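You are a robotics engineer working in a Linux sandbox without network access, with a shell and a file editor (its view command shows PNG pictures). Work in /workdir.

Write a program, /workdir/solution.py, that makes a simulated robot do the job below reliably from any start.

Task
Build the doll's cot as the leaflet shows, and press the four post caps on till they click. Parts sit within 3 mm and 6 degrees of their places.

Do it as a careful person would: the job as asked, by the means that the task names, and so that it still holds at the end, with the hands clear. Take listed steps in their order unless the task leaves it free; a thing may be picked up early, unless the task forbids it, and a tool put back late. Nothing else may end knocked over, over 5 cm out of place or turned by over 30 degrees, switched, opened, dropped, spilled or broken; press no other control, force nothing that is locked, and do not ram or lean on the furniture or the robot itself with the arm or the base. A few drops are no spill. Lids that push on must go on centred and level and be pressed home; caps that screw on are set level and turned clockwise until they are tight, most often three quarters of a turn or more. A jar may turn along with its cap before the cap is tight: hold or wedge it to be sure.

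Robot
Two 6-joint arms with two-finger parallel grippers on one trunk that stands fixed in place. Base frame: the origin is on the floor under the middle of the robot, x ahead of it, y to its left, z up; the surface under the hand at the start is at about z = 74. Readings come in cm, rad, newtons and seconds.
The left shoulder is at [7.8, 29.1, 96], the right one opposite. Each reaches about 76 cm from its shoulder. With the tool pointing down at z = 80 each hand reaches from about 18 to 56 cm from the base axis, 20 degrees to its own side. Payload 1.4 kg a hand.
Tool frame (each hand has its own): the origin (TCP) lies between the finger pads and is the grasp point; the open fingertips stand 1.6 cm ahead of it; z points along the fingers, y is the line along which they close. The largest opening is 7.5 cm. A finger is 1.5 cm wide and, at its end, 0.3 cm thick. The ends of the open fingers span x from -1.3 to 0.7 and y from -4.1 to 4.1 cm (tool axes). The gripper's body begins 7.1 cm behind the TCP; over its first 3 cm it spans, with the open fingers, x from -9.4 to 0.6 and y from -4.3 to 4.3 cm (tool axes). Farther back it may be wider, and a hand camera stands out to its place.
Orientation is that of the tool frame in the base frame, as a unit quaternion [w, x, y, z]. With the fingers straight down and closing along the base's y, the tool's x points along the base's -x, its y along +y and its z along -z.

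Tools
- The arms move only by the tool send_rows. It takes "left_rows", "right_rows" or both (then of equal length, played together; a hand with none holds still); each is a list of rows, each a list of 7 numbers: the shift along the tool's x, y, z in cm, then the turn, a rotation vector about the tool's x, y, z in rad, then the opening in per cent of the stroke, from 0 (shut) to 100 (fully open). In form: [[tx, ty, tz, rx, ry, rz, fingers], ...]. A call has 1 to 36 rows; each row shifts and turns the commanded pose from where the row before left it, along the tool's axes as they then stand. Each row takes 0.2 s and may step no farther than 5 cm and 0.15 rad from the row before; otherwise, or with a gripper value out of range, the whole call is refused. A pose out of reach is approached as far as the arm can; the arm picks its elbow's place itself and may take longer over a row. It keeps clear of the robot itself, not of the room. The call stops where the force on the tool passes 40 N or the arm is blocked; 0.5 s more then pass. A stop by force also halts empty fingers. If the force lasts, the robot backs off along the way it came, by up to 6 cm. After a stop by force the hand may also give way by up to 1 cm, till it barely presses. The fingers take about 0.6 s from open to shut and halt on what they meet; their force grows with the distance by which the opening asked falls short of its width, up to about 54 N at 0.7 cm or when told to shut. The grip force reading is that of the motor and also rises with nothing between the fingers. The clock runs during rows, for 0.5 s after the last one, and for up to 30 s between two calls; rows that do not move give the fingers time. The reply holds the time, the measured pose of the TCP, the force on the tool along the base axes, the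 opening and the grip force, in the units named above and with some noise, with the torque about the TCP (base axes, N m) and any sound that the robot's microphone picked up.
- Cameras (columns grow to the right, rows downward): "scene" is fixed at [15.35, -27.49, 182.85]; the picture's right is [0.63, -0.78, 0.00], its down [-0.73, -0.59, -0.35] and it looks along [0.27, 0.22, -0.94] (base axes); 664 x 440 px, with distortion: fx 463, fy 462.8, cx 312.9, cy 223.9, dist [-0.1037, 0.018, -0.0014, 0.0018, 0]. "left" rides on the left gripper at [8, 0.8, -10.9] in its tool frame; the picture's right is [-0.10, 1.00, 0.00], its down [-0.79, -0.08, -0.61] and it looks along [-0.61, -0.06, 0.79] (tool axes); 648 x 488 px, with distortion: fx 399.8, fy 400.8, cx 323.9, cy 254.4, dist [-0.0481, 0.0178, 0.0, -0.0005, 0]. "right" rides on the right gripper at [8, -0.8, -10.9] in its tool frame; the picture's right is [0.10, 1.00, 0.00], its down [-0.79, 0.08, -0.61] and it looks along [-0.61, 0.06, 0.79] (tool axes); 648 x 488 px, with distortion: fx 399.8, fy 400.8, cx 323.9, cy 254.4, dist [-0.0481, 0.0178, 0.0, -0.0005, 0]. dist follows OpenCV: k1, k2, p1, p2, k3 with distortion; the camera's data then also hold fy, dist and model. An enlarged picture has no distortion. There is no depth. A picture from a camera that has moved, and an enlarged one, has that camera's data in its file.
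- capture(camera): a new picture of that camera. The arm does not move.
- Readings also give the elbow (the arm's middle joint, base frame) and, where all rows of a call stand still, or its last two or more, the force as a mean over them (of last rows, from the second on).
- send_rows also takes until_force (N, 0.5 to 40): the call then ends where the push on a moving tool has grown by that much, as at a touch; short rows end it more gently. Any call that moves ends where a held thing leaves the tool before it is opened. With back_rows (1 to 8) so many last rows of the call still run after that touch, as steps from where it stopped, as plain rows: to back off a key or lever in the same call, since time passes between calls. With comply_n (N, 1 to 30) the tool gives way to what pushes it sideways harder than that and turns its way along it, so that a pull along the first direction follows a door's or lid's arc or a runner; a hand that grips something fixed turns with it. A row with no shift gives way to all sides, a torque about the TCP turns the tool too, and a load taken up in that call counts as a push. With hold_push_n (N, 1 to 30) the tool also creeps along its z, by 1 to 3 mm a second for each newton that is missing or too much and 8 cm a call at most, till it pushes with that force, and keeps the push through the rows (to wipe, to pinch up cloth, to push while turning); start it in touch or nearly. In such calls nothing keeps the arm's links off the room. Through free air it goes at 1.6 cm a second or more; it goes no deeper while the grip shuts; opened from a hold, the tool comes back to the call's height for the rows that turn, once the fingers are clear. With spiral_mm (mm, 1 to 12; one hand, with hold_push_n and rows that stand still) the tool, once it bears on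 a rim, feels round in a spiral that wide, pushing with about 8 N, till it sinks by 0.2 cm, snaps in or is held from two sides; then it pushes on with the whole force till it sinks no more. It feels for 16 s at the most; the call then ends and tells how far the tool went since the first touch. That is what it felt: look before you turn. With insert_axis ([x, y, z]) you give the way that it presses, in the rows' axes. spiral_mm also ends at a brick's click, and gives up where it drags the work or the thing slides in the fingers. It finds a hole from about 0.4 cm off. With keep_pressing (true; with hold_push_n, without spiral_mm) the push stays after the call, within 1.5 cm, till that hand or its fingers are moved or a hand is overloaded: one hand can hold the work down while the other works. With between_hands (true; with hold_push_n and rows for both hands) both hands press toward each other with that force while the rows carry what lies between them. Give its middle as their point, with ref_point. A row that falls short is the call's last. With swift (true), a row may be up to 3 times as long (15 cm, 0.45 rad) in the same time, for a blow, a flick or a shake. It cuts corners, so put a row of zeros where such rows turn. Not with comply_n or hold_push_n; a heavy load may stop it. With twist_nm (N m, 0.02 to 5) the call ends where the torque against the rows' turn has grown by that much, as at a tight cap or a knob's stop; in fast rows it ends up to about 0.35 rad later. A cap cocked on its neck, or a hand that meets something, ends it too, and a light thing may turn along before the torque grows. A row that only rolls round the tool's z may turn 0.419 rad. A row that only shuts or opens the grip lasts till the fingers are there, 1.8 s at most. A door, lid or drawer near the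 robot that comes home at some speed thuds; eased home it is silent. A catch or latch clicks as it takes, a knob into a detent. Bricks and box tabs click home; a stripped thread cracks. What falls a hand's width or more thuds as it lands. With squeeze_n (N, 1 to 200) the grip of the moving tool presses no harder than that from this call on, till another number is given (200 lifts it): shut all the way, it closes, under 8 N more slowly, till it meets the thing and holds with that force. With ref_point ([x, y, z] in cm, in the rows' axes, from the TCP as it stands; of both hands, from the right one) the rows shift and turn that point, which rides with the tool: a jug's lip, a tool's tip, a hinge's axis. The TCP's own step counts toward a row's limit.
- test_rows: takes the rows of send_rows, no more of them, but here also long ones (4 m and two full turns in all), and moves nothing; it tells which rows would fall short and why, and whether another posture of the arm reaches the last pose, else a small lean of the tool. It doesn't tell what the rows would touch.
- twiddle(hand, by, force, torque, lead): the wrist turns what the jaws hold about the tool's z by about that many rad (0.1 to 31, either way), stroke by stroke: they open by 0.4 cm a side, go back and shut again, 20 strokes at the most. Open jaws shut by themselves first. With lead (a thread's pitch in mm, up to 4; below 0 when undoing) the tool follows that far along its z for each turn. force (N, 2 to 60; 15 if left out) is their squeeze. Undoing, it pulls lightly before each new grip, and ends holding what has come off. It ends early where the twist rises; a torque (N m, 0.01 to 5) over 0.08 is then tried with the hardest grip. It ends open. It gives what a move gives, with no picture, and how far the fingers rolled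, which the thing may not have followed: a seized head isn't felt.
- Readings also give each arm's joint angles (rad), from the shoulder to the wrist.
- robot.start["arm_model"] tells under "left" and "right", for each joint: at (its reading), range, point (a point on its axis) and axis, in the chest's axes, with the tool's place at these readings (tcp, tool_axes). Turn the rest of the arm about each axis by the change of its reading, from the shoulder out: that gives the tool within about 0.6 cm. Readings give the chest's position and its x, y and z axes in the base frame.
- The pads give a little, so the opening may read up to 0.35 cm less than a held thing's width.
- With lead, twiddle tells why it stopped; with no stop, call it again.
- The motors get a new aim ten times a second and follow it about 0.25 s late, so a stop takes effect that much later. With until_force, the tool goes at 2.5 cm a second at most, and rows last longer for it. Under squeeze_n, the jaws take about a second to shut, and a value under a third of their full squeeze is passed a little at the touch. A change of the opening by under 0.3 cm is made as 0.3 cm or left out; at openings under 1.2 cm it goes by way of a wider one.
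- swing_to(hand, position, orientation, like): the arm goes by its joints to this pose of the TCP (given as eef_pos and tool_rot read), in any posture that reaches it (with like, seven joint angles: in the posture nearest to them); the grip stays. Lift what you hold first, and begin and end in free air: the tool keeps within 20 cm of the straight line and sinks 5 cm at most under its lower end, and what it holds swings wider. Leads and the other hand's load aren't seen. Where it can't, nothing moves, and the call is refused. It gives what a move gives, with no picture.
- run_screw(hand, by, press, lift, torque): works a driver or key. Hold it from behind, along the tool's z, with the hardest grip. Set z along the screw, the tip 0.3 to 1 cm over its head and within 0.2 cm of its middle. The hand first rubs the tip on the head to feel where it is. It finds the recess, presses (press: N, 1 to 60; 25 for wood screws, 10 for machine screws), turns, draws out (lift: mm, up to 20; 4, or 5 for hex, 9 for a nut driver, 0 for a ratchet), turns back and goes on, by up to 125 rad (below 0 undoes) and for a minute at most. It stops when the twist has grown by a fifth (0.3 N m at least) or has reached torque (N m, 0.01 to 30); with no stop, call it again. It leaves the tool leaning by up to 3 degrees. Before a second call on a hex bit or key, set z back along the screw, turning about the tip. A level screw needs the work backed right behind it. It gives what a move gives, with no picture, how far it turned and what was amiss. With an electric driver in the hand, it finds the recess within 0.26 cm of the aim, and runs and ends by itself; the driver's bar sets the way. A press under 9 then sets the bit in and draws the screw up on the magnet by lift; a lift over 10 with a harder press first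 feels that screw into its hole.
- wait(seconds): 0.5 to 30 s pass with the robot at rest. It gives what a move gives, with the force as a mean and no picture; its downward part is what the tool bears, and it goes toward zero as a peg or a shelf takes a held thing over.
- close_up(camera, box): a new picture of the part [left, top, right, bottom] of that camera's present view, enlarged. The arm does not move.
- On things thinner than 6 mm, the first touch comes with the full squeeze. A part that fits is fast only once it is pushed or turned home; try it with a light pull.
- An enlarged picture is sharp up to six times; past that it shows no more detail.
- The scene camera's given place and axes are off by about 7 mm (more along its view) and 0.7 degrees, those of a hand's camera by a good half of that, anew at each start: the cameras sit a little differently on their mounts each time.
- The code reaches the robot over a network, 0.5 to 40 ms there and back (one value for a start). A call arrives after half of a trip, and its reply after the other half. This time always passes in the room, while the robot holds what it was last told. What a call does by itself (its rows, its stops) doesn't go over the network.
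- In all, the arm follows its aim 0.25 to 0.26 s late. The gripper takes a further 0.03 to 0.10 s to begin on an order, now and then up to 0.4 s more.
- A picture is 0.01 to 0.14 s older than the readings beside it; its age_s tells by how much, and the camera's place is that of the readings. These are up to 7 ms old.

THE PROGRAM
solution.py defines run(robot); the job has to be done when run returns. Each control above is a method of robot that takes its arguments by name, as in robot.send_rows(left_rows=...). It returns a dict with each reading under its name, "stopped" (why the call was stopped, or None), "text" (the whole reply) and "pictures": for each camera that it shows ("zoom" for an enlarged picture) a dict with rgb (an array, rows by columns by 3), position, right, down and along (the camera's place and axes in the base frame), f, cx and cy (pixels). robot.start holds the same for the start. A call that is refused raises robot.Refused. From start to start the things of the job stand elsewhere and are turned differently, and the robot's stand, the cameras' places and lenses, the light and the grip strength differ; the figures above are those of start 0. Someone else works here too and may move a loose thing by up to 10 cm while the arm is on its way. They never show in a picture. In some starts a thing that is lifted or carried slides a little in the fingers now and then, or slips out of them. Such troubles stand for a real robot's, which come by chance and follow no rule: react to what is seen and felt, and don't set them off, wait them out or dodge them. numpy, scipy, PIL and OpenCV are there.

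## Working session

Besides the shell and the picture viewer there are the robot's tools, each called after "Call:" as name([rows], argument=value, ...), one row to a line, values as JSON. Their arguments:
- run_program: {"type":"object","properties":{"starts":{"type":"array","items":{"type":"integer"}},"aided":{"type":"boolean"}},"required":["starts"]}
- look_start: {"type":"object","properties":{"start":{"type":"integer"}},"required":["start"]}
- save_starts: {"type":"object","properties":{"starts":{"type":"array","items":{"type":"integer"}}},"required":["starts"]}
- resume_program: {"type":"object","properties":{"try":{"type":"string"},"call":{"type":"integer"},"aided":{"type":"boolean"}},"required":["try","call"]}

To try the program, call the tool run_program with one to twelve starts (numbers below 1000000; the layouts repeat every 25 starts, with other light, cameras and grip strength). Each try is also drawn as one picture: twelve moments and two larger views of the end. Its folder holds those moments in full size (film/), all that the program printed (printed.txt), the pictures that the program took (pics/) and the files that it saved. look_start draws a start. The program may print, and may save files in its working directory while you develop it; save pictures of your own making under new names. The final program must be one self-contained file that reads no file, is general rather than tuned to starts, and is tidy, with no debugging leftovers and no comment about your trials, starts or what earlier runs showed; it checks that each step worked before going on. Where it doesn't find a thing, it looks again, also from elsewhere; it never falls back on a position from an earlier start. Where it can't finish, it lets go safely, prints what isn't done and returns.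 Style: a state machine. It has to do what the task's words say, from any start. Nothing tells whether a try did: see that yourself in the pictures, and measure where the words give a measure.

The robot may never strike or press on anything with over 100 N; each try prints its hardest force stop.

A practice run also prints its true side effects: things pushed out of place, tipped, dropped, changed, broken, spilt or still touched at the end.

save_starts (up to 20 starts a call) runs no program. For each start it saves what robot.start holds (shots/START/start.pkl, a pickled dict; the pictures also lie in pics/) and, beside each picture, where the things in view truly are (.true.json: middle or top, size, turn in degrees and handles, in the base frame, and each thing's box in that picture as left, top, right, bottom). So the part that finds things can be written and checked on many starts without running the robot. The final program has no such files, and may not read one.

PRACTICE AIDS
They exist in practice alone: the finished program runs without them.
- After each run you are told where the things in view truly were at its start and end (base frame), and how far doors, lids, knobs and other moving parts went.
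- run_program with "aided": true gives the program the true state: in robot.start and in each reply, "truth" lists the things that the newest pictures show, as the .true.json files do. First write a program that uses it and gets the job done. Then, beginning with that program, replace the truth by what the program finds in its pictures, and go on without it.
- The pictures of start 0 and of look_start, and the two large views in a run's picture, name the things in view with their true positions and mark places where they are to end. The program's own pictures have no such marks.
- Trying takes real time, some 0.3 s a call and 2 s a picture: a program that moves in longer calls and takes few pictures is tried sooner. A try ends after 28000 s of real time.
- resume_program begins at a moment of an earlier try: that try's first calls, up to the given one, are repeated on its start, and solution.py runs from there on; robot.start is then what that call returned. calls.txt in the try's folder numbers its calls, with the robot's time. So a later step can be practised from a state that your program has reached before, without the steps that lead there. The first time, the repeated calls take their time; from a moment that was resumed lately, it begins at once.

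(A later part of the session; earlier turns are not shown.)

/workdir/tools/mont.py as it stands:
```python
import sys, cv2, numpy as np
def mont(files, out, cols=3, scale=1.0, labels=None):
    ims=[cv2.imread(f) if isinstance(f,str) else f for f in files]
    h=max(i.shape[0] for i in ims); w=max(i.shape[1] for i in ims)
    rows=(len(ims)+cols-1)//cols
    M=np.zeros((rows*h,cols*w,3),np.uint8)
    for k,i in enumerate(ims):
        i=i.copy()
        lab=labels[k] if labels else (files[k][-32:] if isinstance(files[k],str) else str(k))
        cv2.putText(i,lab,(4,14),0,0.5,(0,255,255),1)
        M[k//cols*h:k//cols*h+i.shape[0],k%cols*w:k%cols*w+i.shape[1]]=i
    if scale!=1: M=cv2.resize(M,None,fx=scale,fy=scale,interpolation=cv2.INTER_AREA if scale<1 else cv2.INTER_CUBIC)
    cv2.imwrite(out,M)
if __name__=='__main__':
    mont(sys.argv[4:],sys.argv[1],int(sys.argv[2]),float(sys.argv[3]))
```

```bash
cd /workdir; cat src/b_solid.py src/c_parts.py
```

```text
# ---------------------------------------------------------------- solids

WOOD, HOLE, BLUE, YELLOW, PINK, GREEN, WHITE, BROWN, METAL = range(9)
NOTHING = -1


class Solid:
    """A convex piece of one material, with sample points along its edges."""

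    def __init__(self, corners, material, drawn=True, pitch=0.3):
        corners = np.asarray(corners, float)
        hull = ConvexHull(corners)
        self.material, self.corners = material, corners[hull.vertices]
        self.planes = np.unique(np.round(hull.equations, 5) + 0.0, axis=0)
        self.middle = (corners.min(0) + corners.max(0)) / 2
        self.radius = np.linalg.norm(corners - self.middle, axis=1).max()
        samples = []
        for face, (simplex, others) in enumerate(zip(hull.simplices, hull.neighbors)):
            for k, other in enumerate(others):
                n0, n1 = hull.equations[face, :3], hull.equations[other, :3]
                if drawn and other > face and n0 @ n1 < 0.99995:
                    a, b = corners[np.delete(simplex, k)]
                    count = max(1, round(norm(b - a) / pitch))
                    samples += [np.r_[a + (b - a) * (i + 0.5) / count, unit(b - a), n0, n1] for i in range(count)]
        self.samples = np.array(samples).reshape(-1, 12)

    def depth(self, origin, rays):
        """How far each unit ray runs before it meets the solid."""
        slope = rays @ self.planes[:, :3].T
        slope[np.abs(slope) < 1e-9] = 1e-9
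        t = -(self.planes[:, :3] @ origin + self.planes[:, 3]) / slope
        enter, leave = np.where(slope < 0, t, 0).max(1), np.where(slope > 0, t, np.inf).min(1)
        return np.where(enter < leave, enter, np.inf)


class Body:
    """A rigid thing made of solids."""

    def __init__(self, solids):
        self.solids = solids
        self.samples = np.vstack([s.samples for s in solids])
        self.materials = np.concatenate([np.full(len(s.samples), s.material) for s in solids])
        self.corners = np.vstack([s.corners for s in solids])
        self.middles, self.radii = np.array([s.middle for s in solids]), np.array([s.radius for s in solids])


def box(xs, ys, zs, material, **options):
    return Solid(list(itertools.product(xs, ys, zs)), material, **options)


def round_solid(x, y, profile, material, sides=20, **options):
    """An upright solid of revolution from (radius, height) pairs."""
    a = np.arange(sides) * 2 * math.pi / sides
    grow = 2 / (1 + math.cos(math.pi / sides))
    rings = [np.c_[x + r * grow * np.cos(a), y + r * grow * np.sin(a), np.full(sides, z)] for r, z in profile]
    return Solid(np.vstack(rings), material, **options)


def hole(x, y, z, radius):
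    return round_solid(x, y, [(radius, z - 0.02), (radius, z + 0.004)], HOLE, sides=14)


def cast(scene, rays):
    """Depth and material of what each ray from the camera meets in a list of (body, pose in the camera)."""
    depth, material = np.full(len(rays), np.inf), np.full(len(rays), NOTHING)
    for body, T in scene:
        origin, local = inv(T)[:3, 3], rays @ T[:3, :3]
        to_middles = body.middles - origin
        passing = (to_middles ** 2).sum(1)[:, None] - (to_middles @ local.T) ** 2 < body.radii[:, None] ** 2
        for k in np.flatnonzero(passing.any(1)):
            near = np.flatnonzero(passing[k])
            found = body.solids[k].depth(origin, local[near])
            nearer = found < depth[near]
            depth[near[nearer]], material[near[nearer]] = found[nearer], body.solids[k].material
    return depth, material


# ---------------------------------------------------------------- the kit

TABLE = 74.0
BOTH = (-1, 1)
POST_X, POST_Y, POST_TOP, PIN_TOP, RAIL_TOP = 11.9, 6.4, 13.5, 16.0, 5.0
HOLES_X = (-6.9, -2.3, 2.3, 6.9)
TENON = 1.2


def block(xs, ys, zs, rounding=0.0):
    """The room that a piece takes: its middle, its half sizes, and a radius round its upright edges."""
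    spans = np.array([xs, ys, zs], float)
    return np.r_[spans.mean(1), abs(spans[:, 1] - spans[:, 0]) / 2, rounding]


def column(x, y, zs, radius):
    return block((x, x), (y, y), zs, radius)


class Kind:
    """A sort of thing: how it looks and the room it takes. Its origin is under its middle."""

    def __init__(self, name, material, solids, blocks, symmetry=math.pi):
        self.name, self.material, self.body, self.symmetry = name, material, Body(solids), symmetry
        self.blocks = np.array(blocks)
        self.half = abs(self.body.corners).max(0)[:2]
        self.height = self.body.corners[:, 2].max()


def frame_kind():
    solids, blocks = [], []
    for s in BOTH:
        side, end = ((-10.9, 10.9), (s * 5.3, s * 7.5), (3, RAIL_TOP)), ((s * 10.8, s * 13), (-5.4, 5.4), (3, RAIL_TOP))
        solids += [box(*side, WOOD), box(*end, WOOD), box((-10.9, 10.9), (s * 4.3, s * 5.3), (3, 3.8), WOOD)]
        blocks += [block(*side), block(*end), block((-10.9, 10.9), (s * 4.3, s * 5.3), (3, 4.5))]
    for sx, sy in itertools.product(BOTH, BOTH):
        x, y, wide = sx * POST_X, sy * POST_Y, (sx * 10.8, sx * 13)
        solids += [box(wide, (sy * 5.3, sy * 7.5), (0, RAIL_TOP), WOOD),
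                   box(wide, (sy * 5.83, sy * 7.5), (RAIL_TOP, POST_TOP), WOOD),
                   round_solid(x, y, [(0.4, POST_TOP), (0.4, PIN_TOP - 0.15), (0.25, PIN_TOP)], WOOD)]
        solids += [box((x + k * 0.37, x + k * 1.1), (sy * 5.3, sy * 5.83), (RAIL_TOP, POST_TOP), WOOD) for k in BOTH]
        solids += [box((sx * a, sx * b), (sy * 4.3, sy * 5.3), (3.8, 4.5), WOOD) for a, b in ((1.87, 4.93), (8.67, 10.8))]
        solids += [hole(sx * h, y, RAIL_TOP, 0.4) for h in HOLES_X[2:]]
        blocks += [block(wide, (sy * 5.3, sy * 7.5), (0, POST_TOP)), column(x, y, (POST_TOP, PIN_TOP), 0.4)]
    return Kind("frame", WOOD, solids, blocks)


def board_kind(name, material, side, top):
    def height(y):
        return top - (top - side) * (y / 5.75) ** 2

    outline = [(-5.75, 0), (5.75, 0)] + [(y, height(y)) for y in np.linspace(-5.75, 5.75, 13)]
    blocks = [block((-0.3, 0.3), (-y, y), (0, height(y - 1.0))) for y in (5.75, 4.4, 2.6)]
    return Kind(name, material, [Solid([(0.3 * s, y, z) for s in BOTH for y, z in outline], material)], blocks)


def plain_kind(name, material, x, y, height, extra=()):
    spans = (-x, x), (-y, y), (0, height)
    return Kind(name, material, [box(*spans, material), *extra], [block(*spans)])


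FRAME = frame_kind()
SLAT = plain_kind("slat", BLUE, 1.8, 5.2, 1.0)
RAIL = plain_kind("top rail", WOOD, 13.0, 1.1, 1.4, [hole(x, 0, 1.4, 0.42) for x in (-POST_X, *HOLES_X, POST_X)])
HEADBOARD = board_kind("headboard", PINK, 7.85, 10.8)
FOOTBOARD = board_kind("footboard", GREEN, 6.05, 7.85)
SPINDLE = Kind("spindle", WHITE,
               [round_solid(0, 0, profile, WHITE, pitch=0.2) for profile in
                ([(0.25, 0), (0.4, 0.15), (0.4, TENON)], [(0.62, TENON), (0.62, 9.65)], [(0.4, 9.65), (0.4, 10.55), (0.25, 10.7)])],
               [column(0, 0, (0, 10.7), 0.62)], symmetry=0.0)
CAP = Kind("post cap", YELLOW, [round_solid(0, 0, [(1.15, 0), (1.15, 1.52), (0.93, 2.09), (0.41, 2.4)], YELLOW, pitch=0.15)],
           [column(0, 0, (0, 2.4), 1.15)], symmetry=0.0)
STAND = plain_kind("spindle stand", BROWN, 4.69, 8.91, 2.5)
RACK = plain_kind("board rack", BROWN, 6.0, 4.0, 2.6)
SHEET = [apply(turn(y=0.53), (x, y, z)) for x in (0, 0.3) for y in (-21, 21) for z in (0.2, 30)]
LEAFLET = Kind("leaflet", WHITE, [Solid(SHEET, WHITE)],
               [block((0.586 * z - 0.3, 16), (-21, 21), (z, z + 2)) for z in range(0, 26, 2)], symmetry=2 * math.pi)
STAND_PLACES = [shift(x, y, 1.3) for x in (-2.5, 2.5) for y in (-6.75, -2.25, 2.25, 6.75)]
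RACK_PLACES = {HEADBOARD: shift(-3.8, 0, 0.8), FOOTBOARD: shift(3.8, 0, 0.8)}

# ---------------------------------------------------------------- the hand

FULL_OPENING = 7.5
MOUNT = {"left": from_vec([7.99, 0.79, -11.12, -0.4964, -0.5474, 1.6022]),
         "right": from_vec([8.02, -0.81, -10.91, -0.5334, -0.4838, 1.416])}
# Sections of a finger: z, front x, back x, and outer and inner y from the pad's face.
FINGER_SECTIONS = np.array([(1.6, 0.45, -0.34, 0.22, 0.0), (1.5, 0.62, -0.75, 0.265, 0.0), (-1.04, 0.55, -2.82, 0.766, 0.056),
                            (-4.2, 0.62, -5.86, 2.01, 0.31), (-7.1, 0.62, -9.4, 2.4, 0.45)])


def finger_body(side):
    rings = [[(x, side * y, z) for x in (front, back) for y in (outer, inner)] for z, front, back, outer, inner in FINGER_SECTIONS]
    return [Solid(rings[i] + rings[i + 1], METAL, drawn=i < 3, pitch=0.12) for i in range(4)]


FINGERS = {side: Body(finger_body(side)) for side in BOTH}
PALM = Body([box((-9.4, 0.6), (-4.3, 4.3), (-10, -6.4), METAL, drawn=False)])


def hand_scene(mount, opening):
    """The fingers and the palm as their own camera sees them."""
    tool = inv(mount)
    return [(FINGERS[side], tool @ shift(y=side * opening / 2)) for side in BOTH] + [(PALM, tool)]


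def finger_balls():
    """Balls (x, y, z, radius) that fill the finger on the +y side of a shut hand."""
    balls, z = [], 1.48
    while z > -7:
        front, back, outer, inner = (np.interp(-z, -FINGER_SECTIONS[:, 0], FINGER_SECTIONS[:, k]) for k in range(1, 5))
        radius = (outer - inner) / 2
        pitch = max(0.5, 1.3 * radius)
        balls += [(x, inner + radius, z, radius) for x in np.linspace(front - radius, back + radius, 1 + int((front - back) / pitch))]
        z -= pitch
    return np.array(balls)


FINGER_BALLS = finger_balls()
PALM_BALLS = np.array([(x, y, -7.8, 1.2) for x in np.linspace(-8.3, -0.5, 5) for y in np.linspace(-3.4, 3.4, 5)]
                      + [(x, y, -10, 2.1) for x in (-7.3, -4.4, -1.5) for y in (-2.6, 0, 2.6)]
                      + [(-4.4, 0, z, r) for z, r in ((-12, 3.4), (-15, 3.6), (-18, 4.5), (-23, 4.5))]
                      + [(x, 0, -12, 1.3) for x in (0.5, 2.5, 4.5, 6.5)])


def hand_balls(hand, opening):
    finger = FINGER_BALLS + [0, opening / 2, 0, 0]
    return np.vstack([finger, finger * [1, -1, 1, 1], PALM_BALLS, np.r_[apply(MOUNT[hand], (0, 0, -1.2)), 2.1]])


def skin_balls(kind, place):
    """Points about 1.2 cm apart on the faces of a kind's blocks, as balls."""
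    balls = []
    for x, y, z, *half, rounding in kind.blocks:
        half[2] = max(half[2] - rounding, 0.0)
        grid = np.array(list(itertools.product(*(np.linspace(-h, h, 1 + math.ceil(2 * h / 1.2)) for h in half))))
        skin = grid[(abs(grid) > np.array(half) - 1e-6).any(1)]
        balls.append(np.c_[apply(place, skin + [x, y, z]), np.full(len(skin), rounding)])
    return np.vstack(balls)


# ---------------------------------------------------------------- things and the room between them

TRUNK = plain_kind("trunk", METAL, 8.0, 38.0, 27.0)
RESTING_HAND = Kind("hand", METAL, PALM.solids, [block((-10, 11), (-6.5, 6.5), (-28, 2))])


class Thing:
    """Something of a kind, placed in the room or on a parent: another thing or a hand."""

    def __init__(self, kind, place=None, parent=None):
        self.kind, self.place, self.parent = kind, place, parent

    @property
    def pose(self):
        return self.place if self.parent is None else self.parent.pose @ self.place

    @property
    def root(self):
        """The thing that it stands on or in, else itself."""
        return self.parent if isinstance(self.parent, Thing) else self

    def hand_to(self, parent):
        """Changes the parent and stays where it is."""
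        self.place, self.parent = self.pose if parent is None else inv(parent.pose) @ self.pose, parent


def clearance(poses, balls, things, enough=4.0):
    """For each of a stack of poses, the least gap between the balls that ride with it and the things, up to `enough`."""
    poses = np.reshape(poses, (-1, 4, 4))
    points = (balls[:, :3] @ poses[:, :3, :3].transpose(0, 2, 1) + poses[:, None, :3, 3]).reshape(-1, 3)
    radii, gaps = np.tile(balls[:, 3], len(poses)), np.full(len(points), float(enough))
    for thing in things:
        T, blocks = thing.pose, thing.kind.blocks
        outer = blocks[:, 3:6] + blocks[:, 6:] * [1, 1, 0]
        low, high = (blocks[:, :3] - outer).min(0), (blocks[:, :3] + outer).max(0)
        middle, half = apply(T, (low + high) / 2), abs(T[:3, :3]) @ (high - low) / 2
        near = np.flatnonzero(abs(points[:, 0] - middle[0]) - radii < half[0] + enough)
        for axis in (1, 2):
            near = near[abs(points[near, axis] - middle[axis]) - radii[near] < half[axis] + enough]
        if len(near):
            local = (points[near] - T[:3, 3]) @ T[:3, :3]
            for piece in blocks:
                x, y, z = (abs(local - piece[:3]) - piece[3:6]).T
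                side = np.hypot(np.maximum(x, 0), np.maximum(y, 0)) + np.minimum(np.maximum(x, y), 0) - piece[6]
                gap = np.hypot(np.maximum(side, 0), np.maximum(z, 0)) + np.minimum(np.maximum(side, z), 0)
                gaps[near] = np.minimum(gaps[near], gap - radii[near])
    return gaps.reshape(len(poses), -1).min(1, initial=enough)


def height_over_table(poses, balls):
    poses = np.reshape(poses, (-1, 4, 4))
    return (poses[:, 2, :3] @ balls[:, :3].T + poses[:, 2, 3:] - balls[:, 3]).min(1) - TABLE
```

```bash
cd /workdir; cat src/d_pic.py src/e_calib.py
```

```text
# ---------------------------------------------------------------- pictures


def ramp(value, zero, one):
    return np.clip((value - zero) / (one - zero), 0, 1)


def chroma(rgb):
    """Warmth (red over blue), greenness and brightness, all logarithmic."""
    r, g, b = np.moveaxis(np.log(np.maximum(rgb, 0) + 6), -1, 0)
    return r - b, g - (r + b) / 2, (r + g + b) / 3


class Picture:
    """A picture with its lens."""

    def __init__(self, data, grey=None):
        self.rgb = np.asarray(data["rgb"], np.float32)
        self.height, self.width = self.rgb.shape[:2]
        self.f = np.array([data["f"], data.get("fy", data["f"])], float)
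        self.centre = np.array([data["cx"], data["cy"]], float)
        self.dist = np.asarray(data.get("dist", np.zeros(5)), float)
        self.grey = self.find_grey() if grey is None else grey
        self.masks = {}

    def find_grey(self):
        """The colour cast, taken from the many grey things in view."""
        warm, green, bright = chroma(cv2.resize(self.rgb, None, fx=0.2, fy=0.2, interpolation=cv2.INTER_AREA))
        grey = np.array([-0.08, 0.02])
        for width in (0.3, 0.15, 0.12):
            near = (abs(warm - grey[0]) < width) & (abs(green - grey[1]) < 0.08) & (bright < 5.4)
            if near.any():
                grey = np.array([np.median(warm[near]), np.median(green[near])])
        return grey

    def bend(self, xy):
        k1, k2, p1, p2, k3 = self.dist
        x, y = xy[..., 0], xy[..., 1]
        r2 = np.minimum(x * x + y * y, 2.0)
        k = 1 + r2 * (k1 + r2 * (k2 + r2 * k3))
        return np.stack([x * k + 2 * p1 * x * y + p2 * (r2 + 2 * x * x),
                         y * k + 2 * p2 * x * y + p1 * (r2 + 2 * y * y)], -1)

    def project(self, points):
        return self.bend(points[..., :2] / np.maximum(points[..., 2:], 0.5)) * self.f + self.centre

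    def rays(self, pixels):
        bent = (np.asarray(pixels, float) - self.centre) / self.f
        xy = bent.copy()
        for _ in range(6):
            xy += bent - self.bend(xy)
        return unit(np.concatenate([xy, np.ones_like(xy[..., :1])], -1))

    def inside(self, pixels, margin=0.0):
        return ((pixels >= margin) & (pixels <= [self.width - 1 - margin, self.height - 1 - margin])).all(-1)

    def sample(self, pixels):
        at = np.asarray(pixels, np.float32)
        return cv2.remap(self.rgb, at[..., 0], at[..., 1], cv2.INTER_CUBIC, borderMode=cv2.BORDER_REPLICATE)

    def likeness(self, material, rgb):
        """Grows by about one from the surroundings to the material."""
        warm, green, bright = chroma(rgb)
        warm, green = warm - self.grey[0], green - self.grey[1]
        if material == WOOD:
            return ramp(warm, 0.12, 0.45) * ramp(green, -0.1, -0.02)
        if material == BROWN:
            return ramp(warm, 0.1, 0.35) * ramp(green, -0.2, -0.12)
        if material == BLUE:
            return ramp(warm, -0.1, -0.27)
        if material == YELLOW:
            return ramp(warm, 0.2, 0.5) * ramp(green - 0.15 * warm, 0.03, 0.09)
        if material == PINK:
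            return ramp(green, -0.06, -0.16)
        if material == GREEN:
            return ramp(green - 0.3 * np.maximum(warm, 0), 0.05, 0.14)
        tint = np.minimum(np.hypot(np.maximum(abs(warm) - 0.1, 0), 2 * np.maximum(abs(green) - 0.03, 0)), 0.5)
        if material == WHITE:
            return 1.6 * bright - 2.5 * tint
        if material == METAL:
            return -1.6 * bright - 2.0 * tint
        return -1.2 * bright

    def mask(self, material, shrink):
        """The likeness of each pixel of a picture that is so many times smaller."""
        if (material, shrink) not in self.masks:
            small = cv2.resize(self.rgb, None, fx=1 / shrink, fy=1 / shrink, interpolation=cv2.INTER_AREA)
            self.masks[material, shrink] = cv2.GaussianBlur(self.likeness(material, small).astype(np.float32), (0, 0), 0.8)
        return self.masks[material, shrink]

    def cover(self, scene, shrink):
        """Which pixels of a picture that is so many times smaller the scene's bodies cover."""
        covered = np.zeros((self.height // shrink, self.width // shrink), np.uint8)
        for body, T in scene:
            for solid in body.solids:
                corners = apply(T, solid.corners)
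                if (corners[:, 2] > 1).sum() > 2:
                    pixels = np.clip(self.project(corners[corners[:, 2] > 1]), -3000, 3000) / shrink
                    cv2.fillConvexPoly(covered, cv2.convexHull(pixels.astype(np.int32)), 1)
        return cv2.dilate(covered, np.ones((3, 3), np.uint8)) > 0


class Outline:
    """The visible silhouette points of one body of a scene, and where the picture shows them."""

    def __init__(self, picture, scene, index, most=700):
        body, T = scene[index]
        self.picture, self.index = picture, index
        points, normals = apply(T, body.samples[:, :3]), body.samples[:, 6:].reshape(-1, 2, 3) @ T[:3, :3].T
        facing = np.einsum("nij,nj->ni", normals, points) < 0
        pixels = picture.project(points)
        keep = np.flatnonzero((facing[:, 0] != facing[:, 1]) & (points[:, 2] > 2) & picture.inside(pixels, 4))
        if len(keep) > 3 * most:
            keep = keep[np.linspace(0, len(keep) - 1, 3 * most).astype(int)]
        points, pixels = points[keep], pixels[keep]
        along = unit(picture.project(points + 0.02 * body.samples[keep, 3:6] @ T[:3, :3].T) - pixels)
        across = along[:, ::-1] * [1, -1]
        across *= np.sign(((picture.project(points + 0.02 * normals[keep].sum(1)) - pixels) * across).sum(1))[:, None]
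        probes = np.vstack([pixels + d * across for d in (-0.3, -2.0, 1.0, 3.0)])
        depth, material = (v.reshape(4, -1) for v in cast(scene, picture.rays(probes)))
        own = body.materials[keep]
        seen = (depth[0] > np.linalg.norm(points, axis=1) - 0.9) & (material[:2] == own).all(0)
        seen &= (material[2:] != own).all(0) & (depth[2:] > depth[0] - 0.9).all(0)
        self.points, self.materials = body.samples[keep[seen], :3], own[seen]
        self.pixels, self.across = pixels[seen], across[seen]
        self.found, self.targets = np.zeros(len(self.points), bool), self.pixels

    def search(self, reach):
        """Looks across each point, up to reach pixels, for the edge of its material."""
        if not len(self.points):
            return self
        step, half = 0.5, int(2 * reach) + 9
        offsets = np.arange(-half, half + 1) * step
        at = self.pixels[:, None] + offsets[:, None] * self.across[:, None]
        aside = self.across[:, None, ::-1] * [1, -1]
        rgb = sum(self.picture.sample(at + k * aside) for k in (-1, 0, 1)) / 3
        like = np.zeros(rgb.shape[:2])
        for material in np.unique(self.materials):
            like[self.materials == material] = self.picture.likeness(material, rgb[self.materials == material])
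        like = ndimage.gaussian_filter1d(like, 1.0, axis=1)
        drop = np.zeros_like(like)
        drop[:, 9:-9] = like[:, 6:-12] - like[:, 12:-6]
        drop *= self.picture.inside(at, 2)
        best = (np.tanh(drop) * np.exp(-0.5 * (offsets / (reach + 1)) ** 2)).argmax(1).clip(9, 2 * half - 9)
        rows = np.arange(len(best))
        window = rgb[rows[:, None], best[:, None] + np.arange(-7, 8)]
        contrast = unit(window[:, 1:4].mean(1) - window[:, -4:-1].mean(1))
        slope = np.maximum(-np.diff(np.einsum("nkc,nc->nk", window, contrast), axis=1), 0)
        places, middle = np.arange(-6.5, 7) * step, np.zeros(len(best))
        for _ in range(3):
            weight = slope ** 2 * np.exp(-0.5 * ((places - middle[:, None]) / 1.3) ** 2) + 1e-9
            middle = weight @ places / weight.sum(1)
        self.found = drop[rows, best] > 0.3
        self.targets = self.pixels + (offsets[best] + middle)[:, None] * self.across
        return self

    def misses(self, T):
        """How far the found edges lie from the body's outline at this pose, in pixels."""
        return ((self.picture.project(apply(T, self.points)) - self.targets) * self.across).sum(1)


class Fit:
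    """Moves the first bodies of `scene_of(x)` till their outlines lie on the picture's edges.

    x is drawn to zero with the spreads `sigma`; `reaches` are the search widths in turn. `share` is the part of
    the outlines that the picture confirms, `support` the same for the way of moving that it confirms least.
    """

    def __init__(self, picture, scene_of, sigma, reaches=(12, 6, 3, 2), tracked=1, start=None):
        sigma = np.asarray(sigma, float)
        self.x = np.zeros(len(sigma)) if start is None else start
        held = np.diag(sigma ** -2.0)
        for reach in reaches:
            scene = scene_of(self.x)
            self.outlines = [Outline(picture, scene, i).search(reach) for i in range(tracked)]
            found, miss = np.concatenate([o.found for o in self.outlines]), self.misses(scene)
            slope = np.array([self.misses(scene_of(self.x + 1e-4 * e)) - miss for e in np.diag(sigma)]).T / (1e-4 * sigma)
            for scale in (reach / 2, reach / 4, max(reach / 6, 0.5)):
                weight = 0.25 * found / (1 + (miss / scale) ** 2) ** 2 / max(scale, 1.0) ** 2
                self.info = slope.T @ (slope * weight[:, None]) + held
                self.x = self.x - np.linalg.solve(self.info, slope.T @ (weight * miss) + held @ self.x)
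                miss = self.misses(scene_of(self.x))
        self.scene = scene_of(self.x)
        hit = found & (abs(miss) < 1.2)
        self.count, self.share = len(hit), hit.sum() / max(len(hit), 1)
        self.support = linalg.eigh(slope[hit].T @ slope[hit] + held, slope.T @ slope + held, eigvals_only=True)[0]

    def misses(self, scene):
        return np.concatenate([o.misses(scene[o.index][1]) for o in self.outlines])

    def good(self, count, share=0.5, support=0.2):
        return self.count >= count and self.share >= share and self.support >= support


def slide(picture, scene, reach=60, rolls=(0.0,), shrink=2, tracked=1):
    """The turn before the camera that best lays the first bodies' outlines on their colours, and its score."""
    outlines = [Outline(picture, scene, i, most=200) for i in range(tracked)]
    pixels, across, materials = (np.concatenate([getattr(o, name) for o in outlines]) for name in ("pixels", "across", "materials"))
    used = np.flatnonzero(materials != HOLE)
    if len(used) < 10:
        return np.eye(4), 0.0
    used = used[np.linspace(0, len(used) - 1, min(len(used), 500 // shrink)).astype(int)]
    pixels, across, materials = pixels[used], across[used], materials[used]
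    r = max(int(reach / shrink), 1)
    pad = r + 80 // shrink
    masks = {material: np.pad(picture.mask(material, shrink), pad, mode="edge") for material in set(materials)}
    middle, best = pixels.mean(0), (-np.inf,)

    def patch(material, at):
        return masks[material][at[1] - r:at[1] + r + 1, at[0] - r:at[0] + r + 1]

    for roll in rolls:
        R = turn(z=roll)[:2, :2]
        moved = middle + (pixels - middle) @ R.T
        inner, outer = (((moved + 0.5 + d * shrink * across @ R.T) // shrink).astype(int) + pad for d in (-1.4, 1.4))
        score = sum(np.minimum(patch(m, i) - patch(m, o), 1) for m, i, o in zip(materials, inner, outer)) / len(used)
        v, u = np.unravel_index(score.argmax(), score.shape)
        if score[v, u] > best[0]:
            best = (float(score[v, u]), roll, middle + shrink * np.array([u - r, v - r]))
    score, roll, moved = best
    was, now = picture.rays(middle), picture.rays(moved)
    return turn(*(now * roll)) @ turn(*np.cross(was, now)), score


# ---------------------------------------------------------------- calibration

OFFSETS, SAGS, PLAYS, MOUNTING = slice(0, 6), slice(6, 9), slice(9, 15), slice(15, 21)
PLAY_SPREAD = np.array([0.0025, 0.0013, 0.0013, 0.0015, 0.0015, 0.0015])
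ARM_SPREAD = np.r_[0.015, 0.015, 0.015, 0.025, 0.025, 0.06, [0.004] * 3, PLAY_SPREAD, 0.25, 0.25, 0.45, [0.005] * 3]


class Calibration:
    """A Kalman filter for how the hands and their cameras truly lie, and for where the frame stands.

    Each arm has joint offsets, sag under its weight, play that lasts till a joint moves, and its camera's seat.
    """

    ARMS, FRAME = {"left": slice(0, 21), "right": slice(21, 42)}, slice(42, 45)

    def __init__(self):
        self.x = np.zeros(45)
        self.P = np.diag(np.r_[ARM_SPREAD, ARM_SPREAD, 1, 1, 1] ** 2)
        self.posture = {hand: np.zeros(6) for hand in SIDE}

    def joint_errors(self, hand, q, x=None):
        own = (self.x if x is None else x)[self.ARMS[hand]]
        points, axes, T = chain(hand, q)
        levers = np.cross(axes[1:4], apply(T, (-4.4, 0, -9)) - points[1:4])[:, 2] / 30
        return own[OFFSETS] + own[PLAYS] + np.r_[0, own[SAGS] * levers, 0, 0]

    def tool(self, hand, q, x=None):
        return forward(hand, q + self.joint_errors(hand, q, x))

    def mount(self, hand, x=None):
        return MOUNT[hand] @ from_vec((self.x if x is None else x)[self.ARMS[hand]][MOUNTING])

    def camera(self, hand, q, x=None):
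        return self.tool(hand, q, x) @ self.mount(hand, x)

    def frame(self, x=None):
        at_x, at_y, yaw = (self.x if x is None else x)[self.FRAME]
        return flat(at_x, at_y, TABLE, yaw)

    def put_frame(self, T, spread):
        """Forgets what was known about the frame and takes it to be about here."""
        self.x[self.FRAME] = T[0, 3], T[1, 3], yaw_of(T)
        self.P[self.FRAME, :] = self.P[:, self.FRAME] = 0
        self.doubt_frame(spread)

    def doubt_frame(self, spread):
        self.P[self.FRAME, self.FRAME] += np.diag([spread, spread, spread / 15]) ** 2

    def renew_play(self, hand, q):
        kept = np.ones(len(self.x))
        plays = np.arange(len(self.x))[self.ARMS[hand]][PLAYS]
        kept[plays] = np.exp(-abs(q - self.posture[hand]) / 0.006)
        self.x, self.P = self.x * kept, self.P * np.outer(kept, kept)
        self.P[plays, plays] += (1 - kept[plays] ** 2) * PLAY_SPREAD ** 2
        self.posture[hand] = q

    def slope(self, seen_at, x):
        """How the pose `seen_at(x)` changes with the state, in its own axes."""
        back = inv(seen_at(x))
        changes = [back @ seen_at(x + 1e-5 * e) for e in np.eye(len(x))]
        return np.array([(*D[:3, 3], D[2, 1], D[0, 2], D[1, 0]) for D in changes]).T / 1e-5

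    def fit(self, picture, seen_at, scene_at, floor, reaches, first=None, tracked=1):
        """Fits a pose before the camera that the state predicts, as freely as the state's doubt allows."""
        expected, H = seen_at(self.x), self.slope(seen_at, self.x)
        root = np.linalg.cholesky(H @ self.P @ H.T + np.diag(np.square(floor)))
        start = None if first is None else np.linalg.solve(root, to_vec(inv(expected) @ first))
        fit = Fit(picture, lambda u: scene_at(expected @ from_vec(root @ u)), np.ones(6), reaches, tracked, start)
        fit.pose, fit.seen_at, fit.floor = expected @ from_vec(root @ fit.x), seen_at, floor
        fit.doubt = root @ np.linalg.inv(fit.info) @ root.T
        return fit

    def learn(self, fit):
        x = self.x
        for _ in range(2):
            H = self.slope(fit.seen_at, x)
            S = H @ self.P @ H.T + np.diag(np.square(fit.floor))
            gain = self.P @ H.T @ np.linalg.inv(S)
            x = self.x + gain @ (to_vec(inv(fit.seen_at(x)) @ fit.pose) + H @ (x - self.x))
        self.x, self.P = x, self.P - gain @ (S - fit.doubt) @ gain.T
        self.P = (self.P + self.P.T) / 2
```

```bash
cd /workdir; cat src/f_arm.py src/g_sight.py; cat /tmp/t2.py; cat tools/dbg.py
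```

```text
# ---------------------------------------------------------------- moving an arm

STIFFNESS = np.array([6500.0, 7100.0, 7400.0, 1500.0, 1500.0, 1200.0])  # N cm for each rad that a joint trails
FRICTION = np.radians([0.3, 0.8, 0.5, 0.5, 0.3, 0.3])  # how far a moving joint trails, as a first guess
RELUCTANCE = np.array([12.0, 3.0, 3.0, 0.5, 0.5, 0.3])  # small corrections are left to the wrist, which has less play


class Trouble(Exception):
    """A step did not work as it should."""


class Link:
    """The robot and its newest readings."""

    def __init__(self, robot):
        self.robot, self.readings = robot, robot.start

    def call(self, control, **arguments):
        try:
            self.readings = getattr(self.robot, control)(**arguments)
        except self.robot.Refused as refusal:
            raise Trouble(f"{control} was refused: {refusal}") from None
        return self.readings


def eased(length):
    """Shares of a way, one for each row, that start and end gently and never step by more than 1 / length."""
    rows = max(math.ceil(length * math.pi / 2), math.ceil(3 * math.sqrt(length)), 1)
    return (1 - np.cos(np.arange(1, rows + 1) * math.pi / rows)) / 2


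class Arm:
    """One soft arm. `q` and `aim` are joint angles as read and as commanded; poses are true ones."""

    def __init__(self, link, calibration, hand):
        self.link, self.calibration, self.hand = link, calibration, hand
        self.aim, self.friction, self.grip = self.q, FRICTION.copy(), 100.0

    def reading(self, name):
        return self.link.readings[f"{self.hand}_{name}"]

    @property
    def q(self):
        w, x, y, z = self.reading("tool_rot")
        return inverse(self.hand, pose(Rotation.from_quat([x, y, z, w]).as_matrix(), self.reading("eef_pos")))[0]

    @property
    def pose(self):
        return self.calibration.tool(self.hand, self.q)

    @property
    def opening(self):
        return self.reading("opening")

    def solve(self, T):
        """The readings at which the tool truly has this pose."""
        q = inverse(self.hand, T)[0]
        return q - self.calibration.joint_errors(self.hand, q)

    def send(self, aims, still=0, **options):
        """Commands these joint angles in turn, then stands still for some rows. Returns the robot's words."""
        rows, last = [], forward(self.hand, self.aim)
        for T in forward(self.hand, np.reshape(aims, (-1, 6))):
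            step = to_vec(inv(last) @ T)
            count = max(1, math.ceil(max(norm(step[:3]) / 4.5, norm(step[3:]) / 0.14)))
            stops = [between(last, T, i / count) for i in range(count + 1)]
            rows += [[*map(float, to_vec(inv(a) @ b)), self.grip] for a, b in zip(stops, stops[1:])]
            last = T
        rows += [[0.0] * 6 + [self.grip]] * still
        words = ""
        for first in range(0, len(rows), 36):
            reply = self.link.call("send_rows", **{f"{self.hand}_rows": rows[first:first + 36]}, **options)
            words += reply["text"]
            if reply["stopped"]:
                self.find_aim()
                raise Trouble(f"the {self.hand} arm {reply['stopped']}")
        self.aim = inverse(self.hand, last)[0]
        return words

    def find_aim(self):
        """After a stop the commanded pose is unknown: commands the pose where the tool is."""
        self.aim = self.q
        self.link.call("swing_to", hand=self.hand, position=self.reading("eef_pos"), orientation=self.reading("tool_rot"),
                       like=self.reading("joint angles"))

    def follow(self, path, still=0, free=True):
        """Runs through these joint angles; each joint is led by as much as its friction makes it trail."""
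        aims, lead, last, run = [], np.clip(self.aim - self.q, -self.friction, self.friction), self.q, np.zeros(6)
        for q in path:
            run = np.where((q - last) * run >= 0, run, 0) + q - last
            lead = np.where(abs(run) > 0.001, np.sign(run) * self.friction, lead)
            aims.append(q + lead)
            last = q
        self.send(aims, still)
        if free:
            trailed = np.clip((self.aim - self.q) * np.sign(run), 0, 0.05)
            self.friction += 0.35 * (trailed - self.friction) * (abs(run) > 0.008)

    def swing(self, postures, still=0, speed=3.0):
        """Goes by the joints through these postures, at most `speed` cm a row."""
        path, last = [], self.q
        for q in postures:
            step = to_vec(inv(forward(self.hand, last)) @ forward(self.hand, q))
            length = max(norm(step[:3]), 28 * norm(step[3:]), 28 * abs(q - last).max()) / speed
            path += [last + share * (q - last) for share in eased(length)]
            last = q
        self.follow(path, still)

    def glide(self, goal, speed=1.5, still=0, free=True):
        """Takes the tool along a straight line."""
        start = self.pose
        step = to_vec(inv(start) @ goal)
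        shares = eased(max(norm(step[:3]), 20 * norm(step[3:])) / speed)
        self.follow([self.solve(between(start, goal, share)) for share in shares], still, free)

    def miss(self, goal, point, lever):
        """How far a point of the tool is from its place at the goal, and the turn that is left times a lever."""
        now = self.pose
        return np.r_[apply(goal, point) - apply(now, point), lever * rotvec(goal @ inv(now))]

    def settle(self, goal, point=(0, 0, 0), lever=6.0, within=0.1, tries=5):
        """Creeps up on a pose that is close by."""
        for _ in range(tries):
            miss = self.miss(goal, point, lever)
            if norm(miss) < within:
                break
            J = jacobian(self.hand, self.q, apply(self.pose, point)) * np.repeat([1, lever], 3)[:, None]
            step = np.linalg.solve(J.T @ J + np.diag(RELUCTANCE ** 2), J.T @ miss)
            way = np.sign(step) * (abs(step) * np.linalg.norm(J, axis=0) > 0.3 * within)
            slack = np.maximum(self.friction * abs(way) - (self.aim - self.q) * way, 0)
            self.send([self.aim + step + 0.75 * way * slack], still=1)

    def bearing(self, force, point, torque=(0, 0, 0)):
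        """How far the aim has to lie beyond the joints for a point of the tool to press with this force."""
        return jacobian(self.hand, self.q, apply(self.pose, point)).T @ np.r_[force, torque] / STIFFNESS

    def set_opening(self, opening, rows=4):
        self.grip = float(np.clip(100 * opening / FULL_OPENING, 0, 100))
        self.send([], still=rows)


# ---------------------------------------------------------------- finding things

ON_TABLE = np.array([2.0, 2.0, 0.12, 0.006, 0.006, 0.2])  # how freely a thing on the table is fitted
FRAME_FLOOR = [0.02] * 3 + [0.001] * 3
FINGER_FLOOR = [0.03, 0.03, 0.04, 0.01, 0.01, 0.01]


def nudged(T, x):
    """The pose shifted along, and turned about, the room's axes."""
    return shift(*(T[:3, 3] + x[:3])) @ turn(*x[3:]) @ pose(T[:3, :3])


class View:
    """A picture from a hand's camera, with the readings of that moment."""

    def __init__(self, calibration, hand, q, opening, picture):
        self.calibration, self.hand, self.q, self.opening, self.picture = calibration, hand, q, opening, picture

    @property
    def camera(self):
        return self.calibration.camera(self.hand, self.q)

    def fingers(self):
        return hand_scene(self.calibration.mount(self.hand), self.opening)

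    def scene(self, things):
        back = inv(self.camera)
        return [(thing.kind.body, back @ thing.pose) for thing in things] + self.fingers()

    def ground(self, rays, height):
        """Where rays of the camera meet a level plane, and how far off that is."""
        camera = self.camera
        rays = rays @ camera[:3, :3].T
        distance = (height - camera[2, 3]) / np.minimum(rays[..., 2], -0.05)
        return camera[:3, 3] + rays * distance[..., None], distance


class Sight:
    """The kit's things and where the pictures show them. A thing whose root has no place is not found yet."""

    def __init__(self, link, calibration):
        self.link, self.calibration, self.greys = link, calibration, {hand: [] for hand in SIDE}
        self.frame, stand, rack = Thing(FRAME), Thing(STAND), Thing(RACK)
        self.kit = [self.frame, Thing(LEAFLET), *(Thing(kind) for kind in [RAIL] * 2 + [SLAT] * 3 + [CAP] * 4), stand, rack]
        self.kit += [Thing(SPINDLE, place, stand) for place in STAND_PLACES]
        self.kit += [Thing(kind, place, rack) for kind, place in RACK_PLACES.items()]

    def known(self, but=()):
        return [thing for thing in self.kit if thing.root.place is not None and thing not in but]

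    def missing(self):
        return [thing for thing in self.kit if thing.place is None]

    def group(self, root):
        return [root] + [thing for thing in self.kit if thing.parent is root]

    def look(self, arm):
        greys = self.greys[arm.hand]
        picture = Picture(self.link.robot.capture(camera=arm.hand)["pictures"][arm.hand])
        if len(greys) < 7:
            greys.append(picture.grey)
        picture.grey = np.median(greys, axis=0)
        return View(self.calibration, arm.hand, arm.q, arm.opening, picture)

    # ---- the camera's seat on the hand

    def learn_mount(self, views):
        """Finds the open fingers in the mean of some views, where all else is blurred."""
        hand, calibration, picture = views[0].hand, self.calibration, copy.copy(views[0].picture)
        picture.rgb = np.mean([view.picture.rgb for view in views], axis=0)
        tool = inv(calibration.mount(hand))

        def scene_at(T):
            return hand_scene(inv(T), views[0].opening)

        scene = scene_at(tool)
        outlines = [Outline(picture, scene, i) for i in range(2)]
        points = np.vstack([apply(scene[o.index][1], o.points) for o in outlines])[::2]
        across = np.vstack([o.across for o in outlines])[::2].astype(np.float32)
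        shifts = np.array(list(itertools.product(*[np.arange(-0.8, 0.81, 0.06)] * 2, np.arange(-1.05, 1.1, 0.15))))
        pixels, dark = picture.project(points + shifts[:, None]).astype(np.float32), picture.mask(METAL, 1)
        inner, outer = (cv2.remap(dark, pixels + d * across, None, cv2.INTER_LINEAR) for d in (-2, 2))
        first = shift(*shifts[np.tanh(2 * (inner - outer)).mean(1).argmax()]) @ tool
        fit = calibration.fit(picture, lambda x: inv(calibration.mount(hand, x)), scene_at, FINGER_FLOOR, (5, 3, 2), first, 2)
        if not fit.good(100, 0.4, 0.1):
            raise Trouble(f"the {hand} camera does not show its fingers")
        calibration.learn(fit)

    # ---- the frame

    def fit_frame(self, view, first):
        calibration, others = self.calibration, self.known(but=[self.frame])
        held = view.scene([thing for thing in others if isinstance(thing.parent, Arm)])
        around = [(thing.kind.body, inv(self.frame.pose) @ thing.pose) for thing in others if not isinstance(thing.parent, Arm)]
        return calibration.fit(view.picture, lambda x: inv(calibration.camera(view.hand, view.q, x)) @ calibration.frame(x),
                               lambda T: [(FRAME.body, T)] + [(body, T @ place) for body, place in around] + held,
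                               FRAME_FLOOR, (10, 6, 3, 2), first)

    def frame_guesses(self, view, wide):
        """Poses of the frame before the camera, the likeliest first, and whether the frame would have moved."""
        if self.frame.place is not None:
            yield None, False
            scene = view.scene([self.frame] + self.known(but=[self.frame]))
            first = slide(view.picture, scene, rolls=np.linspace(-0.08, 0.08, 5))[0] @ scene[0][1]
            yield first, False
            yield first, True
        if wide:
            for T in self.guesses(view, self.frame):
                scene = [(FRAME.body, inv(view.camera) @ T)] + view.fingers()
                yield slide(view.picture, scene, 20, np.linspace(-0.1, 0.1, 7))[0] @ scene[0][1], True

    def sight_frame(self, view, wide=False):
        """Finds the frame in a view and learns from it. Returns the fit, or None."""
        calibration, was = self.calibration, self.frame.place
        calibration.renew_play(view.hand, view.q)
        before = calibration.x.copy(), calibration.P.copy()
        for first, moved in self.frame_guesses(view, wide):
            if moved:
                T = view.camera @ first
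                if was is not None and abs(wrap(yaw_of(T) - yaw_of(was))) > math.pi / 2:
                    first, T = first @ turn(z=math.pi), T @ turn(z=math.pi)
                calibration.put_frame(T, 3.0)
                self.frame.place = calibration.frame()
            fit = self.fit_frame(view, first)
            if fit.good(200 if moved else 100, 0.55 if moved else 0.5) and norm(fit.x) < 6:
                calibration.learn(fit)
                self.frame.place = calibration.frame()
                return fit
            (calibration.x, calibration.P), self.frame.place = (v.copy() for v in before), was
        return None

    # ---- loose things

    def seeds(self, view, root):
        """Places on the table where a view shows the thing's colour and nothing known accounts for it."""
        kind, picture = root.kind, view.picture
        if kind is LEAFLET:
            return [self.frame.pose[:2, 3] + [behind, 0] for behind in (16, 26, 36)], 10.0
        free = ~picture.cover(view.scene(self.known(but=self.group(root))), 4)
        v, u = np.nonzero((picture.mask(kind.material, 4)[:free.shape[0], :free.shape[1]] > 0.6) & free)
        level = TABLE + min(kind.height / 2, 5)
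        points, distance = view.ground(picture.rays(4 * np.c_[u, v] + 1.5), level)
        area = (4 / picture.f[0]) ** 2 * distance ** 3 / (view.camera[2, 3] - level)
        cell, seeds = max(3.0, 0.6 * kind.half.max()), []
        cells = np.floor(points[:, :2] / cell)
        for one in np.unique(cells[(distance < 85) & (points[:, 0] > 8)], axis=0):
            inside = (cells == one).all(1)
            if area[inside].sum() > min(0.5 * kind.half.prod(), 0.12 * cell ** 2):
                seeds.append((area[inside].sum(), points[inside, :2].mean(0)))
        return [seed for _, seed in sorted(seeds, key=lambda s: -s[0])[:24]], cell

    def guesses(self, view, root):
        """Poses at which the thing's outline lies on its colours, best first."""
        members = [(thing.kind.body, np.eye(4) if thing is root else thing.place) for thing in self.group(root)]
        members, back, fingers = members[:1] if root is self.frame else members, inv(view.camera), view.fingers()
        kind, middle = root.kind, np.array([0, 0, min(root.kind.height / 2, 5)])
        period = 2 * math.pi if kind is RACK else kind.symmetry
        yaws = np.linspace(-0.3, 0.3, 9) if kind is LEAFLET else np.arange(0, period + 0.01, min(1.7 / kind.half.max(), 0.3))

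        def slid(T, reach):
            was = apply(back @ T, middle)
            M, score = slide(view.picture, [(body, back @ T @ place) for body, place in members] + fingers,
                             view.picture.f[0] * reach / norm(was), shrink=4, tracked=len(members))
            return score, flat(*view.ground(unit(apply(M, was)), TABLE + middle[2])[0][:2], TABLE, yaw_of(T))

        seeds, reach = self.seeds(view, root)
        found = []
        for seed in seeds:
            T = max((slid(flat(*seed, TABLE, yaw), reach) for yaw in yaws), key=lambda guess: guess[0])[1]
            found.append(max((slid(T @ turn(z=d), 2.0) for d in (-0.08, -0.04, 0, 0.04, 0.08)), key=lambda guess: guess[0]))
        return [T for score, T in sorted(found, key=lambda guess: -guess[0])[:4] if score > 0.2]

    def fit_loose(self, view, root, reaches=(10, 6, 3, 2)):
        """Fits a thing on the table, with all that stands in it."""
        group, back, start = self.group(root), inv(view.camera), root.pose
        members = [(thing.kind.body, inv(start) @ thing.pose) for thing in group]
        rest = view.scene(self.known(but=group))

        def scene_of(x):
            T = back @ nudged(start, x)
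            return [(body, T @ place) for body, place in members] + rest

        fit = Fit(view.picture, scene_of, ON_TABLE, reaches, len(members))
        fit.pose = nudged(start, fit.x)
        return fit

    def agreement(self, views, root):
        """The share of the thing's outline that all the views confirm."""
        group = self.group(root)
        scenes = [(view.picture, view.scene(group + self.known(but=group))) for view in views]
        found = np.concatenate([Outline(picture, scene, i, most=100).search(3).found
                                for picture, scene in scenes for i in range(len(group))])
        return found.sum() / (len(found) + 10)

    def find(self, root, views):
        """Searches the views for a thing that has no place."""
        for view in views:
            for T in self.guesses(view, root):
                root.place = T
                fit = self.fit_loose(view, root)
                root.place = fit.pose
                others = self.known(but=self.group(root))
                if (fit.good(30, 0.35 if root.kind is LEAFLET else 0.6) and self.agreement(views, root) > 0.45
                        and clearance(fit.pose, skin_balls(root.kind, np.eye(4)), others)[0] > -0.8):
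                    return True
            root.place = None
        return False
import sys,time; sys.path.insert(0,'tools')
from dbg import *
ns=load(); globals().update(ns)
run=sys.argv[1]
log=pickle.load(open(f'runs/{run}/log.pkl','rb')); truth=log[0]['truth']
cal=Calibration(); S=Sight(None,cal)
def mk(e):
    r=e['r']; h=e['cam']; w,x,y,z=r[h+"_tool_rot"]; q=inverse(h,pose(Rotation.from_quat([x,y,z,w]).as_matrix(), r[h+"_eef_pos"]))[0]
    return View(cal,h,q,r[h+'_opening'],Picture(e['pic']))
for h in SIDE:
    S.learn_mount([mk(e) for e in log if e['tag']=='fingers' and e['cam']==h and e['box'] is None and e['r'][h+'_opening']>7]); print(cal.x[cal.ARMS[h]][MOUNTING])
V=[mk(e) for e in [e for e in log if e['tag']=='frame' and e['box'] is None][::5]]; del log
for v in V:
    t=time.time(); f=S.sight_frame(v,wide=S.frame.place is None)
    print(v.hand,f and (f.count,round(f.share,2),round(f.support,2),round(norm(f.x),1)),cal.x[42:],round(time.time()-t,1),end=' | ')
print(); print([ (t['centre'],t['yaw']) for t in truth if t['name']=='cot frame'])
for th in S.missing():
    t=time.time(); ok=S.find(th,V[::-1]); print(th.kind.name,ok and (th.pose[:3,3].round(1),round(np.degrees(yaw_of(th.pose))),round(S.agreement(V,th),2)),round(time.time()-t,1))
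print([(t['name'][:9],t['centre'][:2]) for t in truth if t['name'] not in('cot frame','cot spindle')])
mont([draw(ns,v.picture,v.scene(S.known()),k=1) for v in V[1::4]],'view/a.png',2)
import cv2, numpy as np, pickle, json, sys, glob
sys.path.insert(0,'/workdir/tools')
from mont import mont
np.set_printoptions(precision=3,suppress=True,linewidth=170)
def load(*names):
    ns={}
    if not names: names=[f.split('/')[-1][:-3] for f in sorted(glob.glob('/workdir/src/*.py'))]
    [exec(compile(open(f'/workdir/src/{n}.py').read(),f'/workdir/src/{n}.py','exec'),ns) for n in names]
    return ns
def loadpic(path):
    d=json.load(open(path.replace('.png','.json'))); d['rgb']=cv2.imread(path)[:,:,::-1]; return d
def draw(ns,pic,scene,outlines=(),k=2,wire=True):
    im=cv2.resize(pic.rgb[:,:,::-1].astype(np.uint8),None,fx=k,fy=k,interpolation=cv2.INTER_CUBIC)
    P=lambda p:(int(round((p[0]+0.5)*k-0.5)),int(round((p[1]+0.5)*k-0.5)))
    if wire:
      for body,T in scene:
        if not len(body.samples): continue
        pts=ns['apply'](T,body.samples[:,:3]); px=pic.project(pts); ok=pic.inside(px)&(pts[:,2]>1)
        n=body.samples[:,6:].reshape(-1,2,3)@T[:3,:3].T; fc=np.einsum('nij,nj->ni',n,pts)<0
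        ok&=(fc[:,0]!=fc[:,1])|((n[:,0]*n[:,1]).sum(1)<0.8)
        d,_=ns['cast'](scene,ns['unit'](pts[ok])); vis=d>np.linalg.norm(pts[ok],axis=1)-0.1
        for p in px[ok][vis]: cv2.circle(im,P(p),1,(255,255,0),-1)
    for o in outlines:
        m=np.full(len(o.points),9.); m[o.found]=abs(o.misses(scene[o.index][1]))[o.found]
        px=pic.project(ns['apply'](scene[o.index][1],o.points))
        for p,e in zip(px,m): cv2.circle(im,P(p),1,(0,255,0) if e<1 else (0,0,255),-1)
    return im
```

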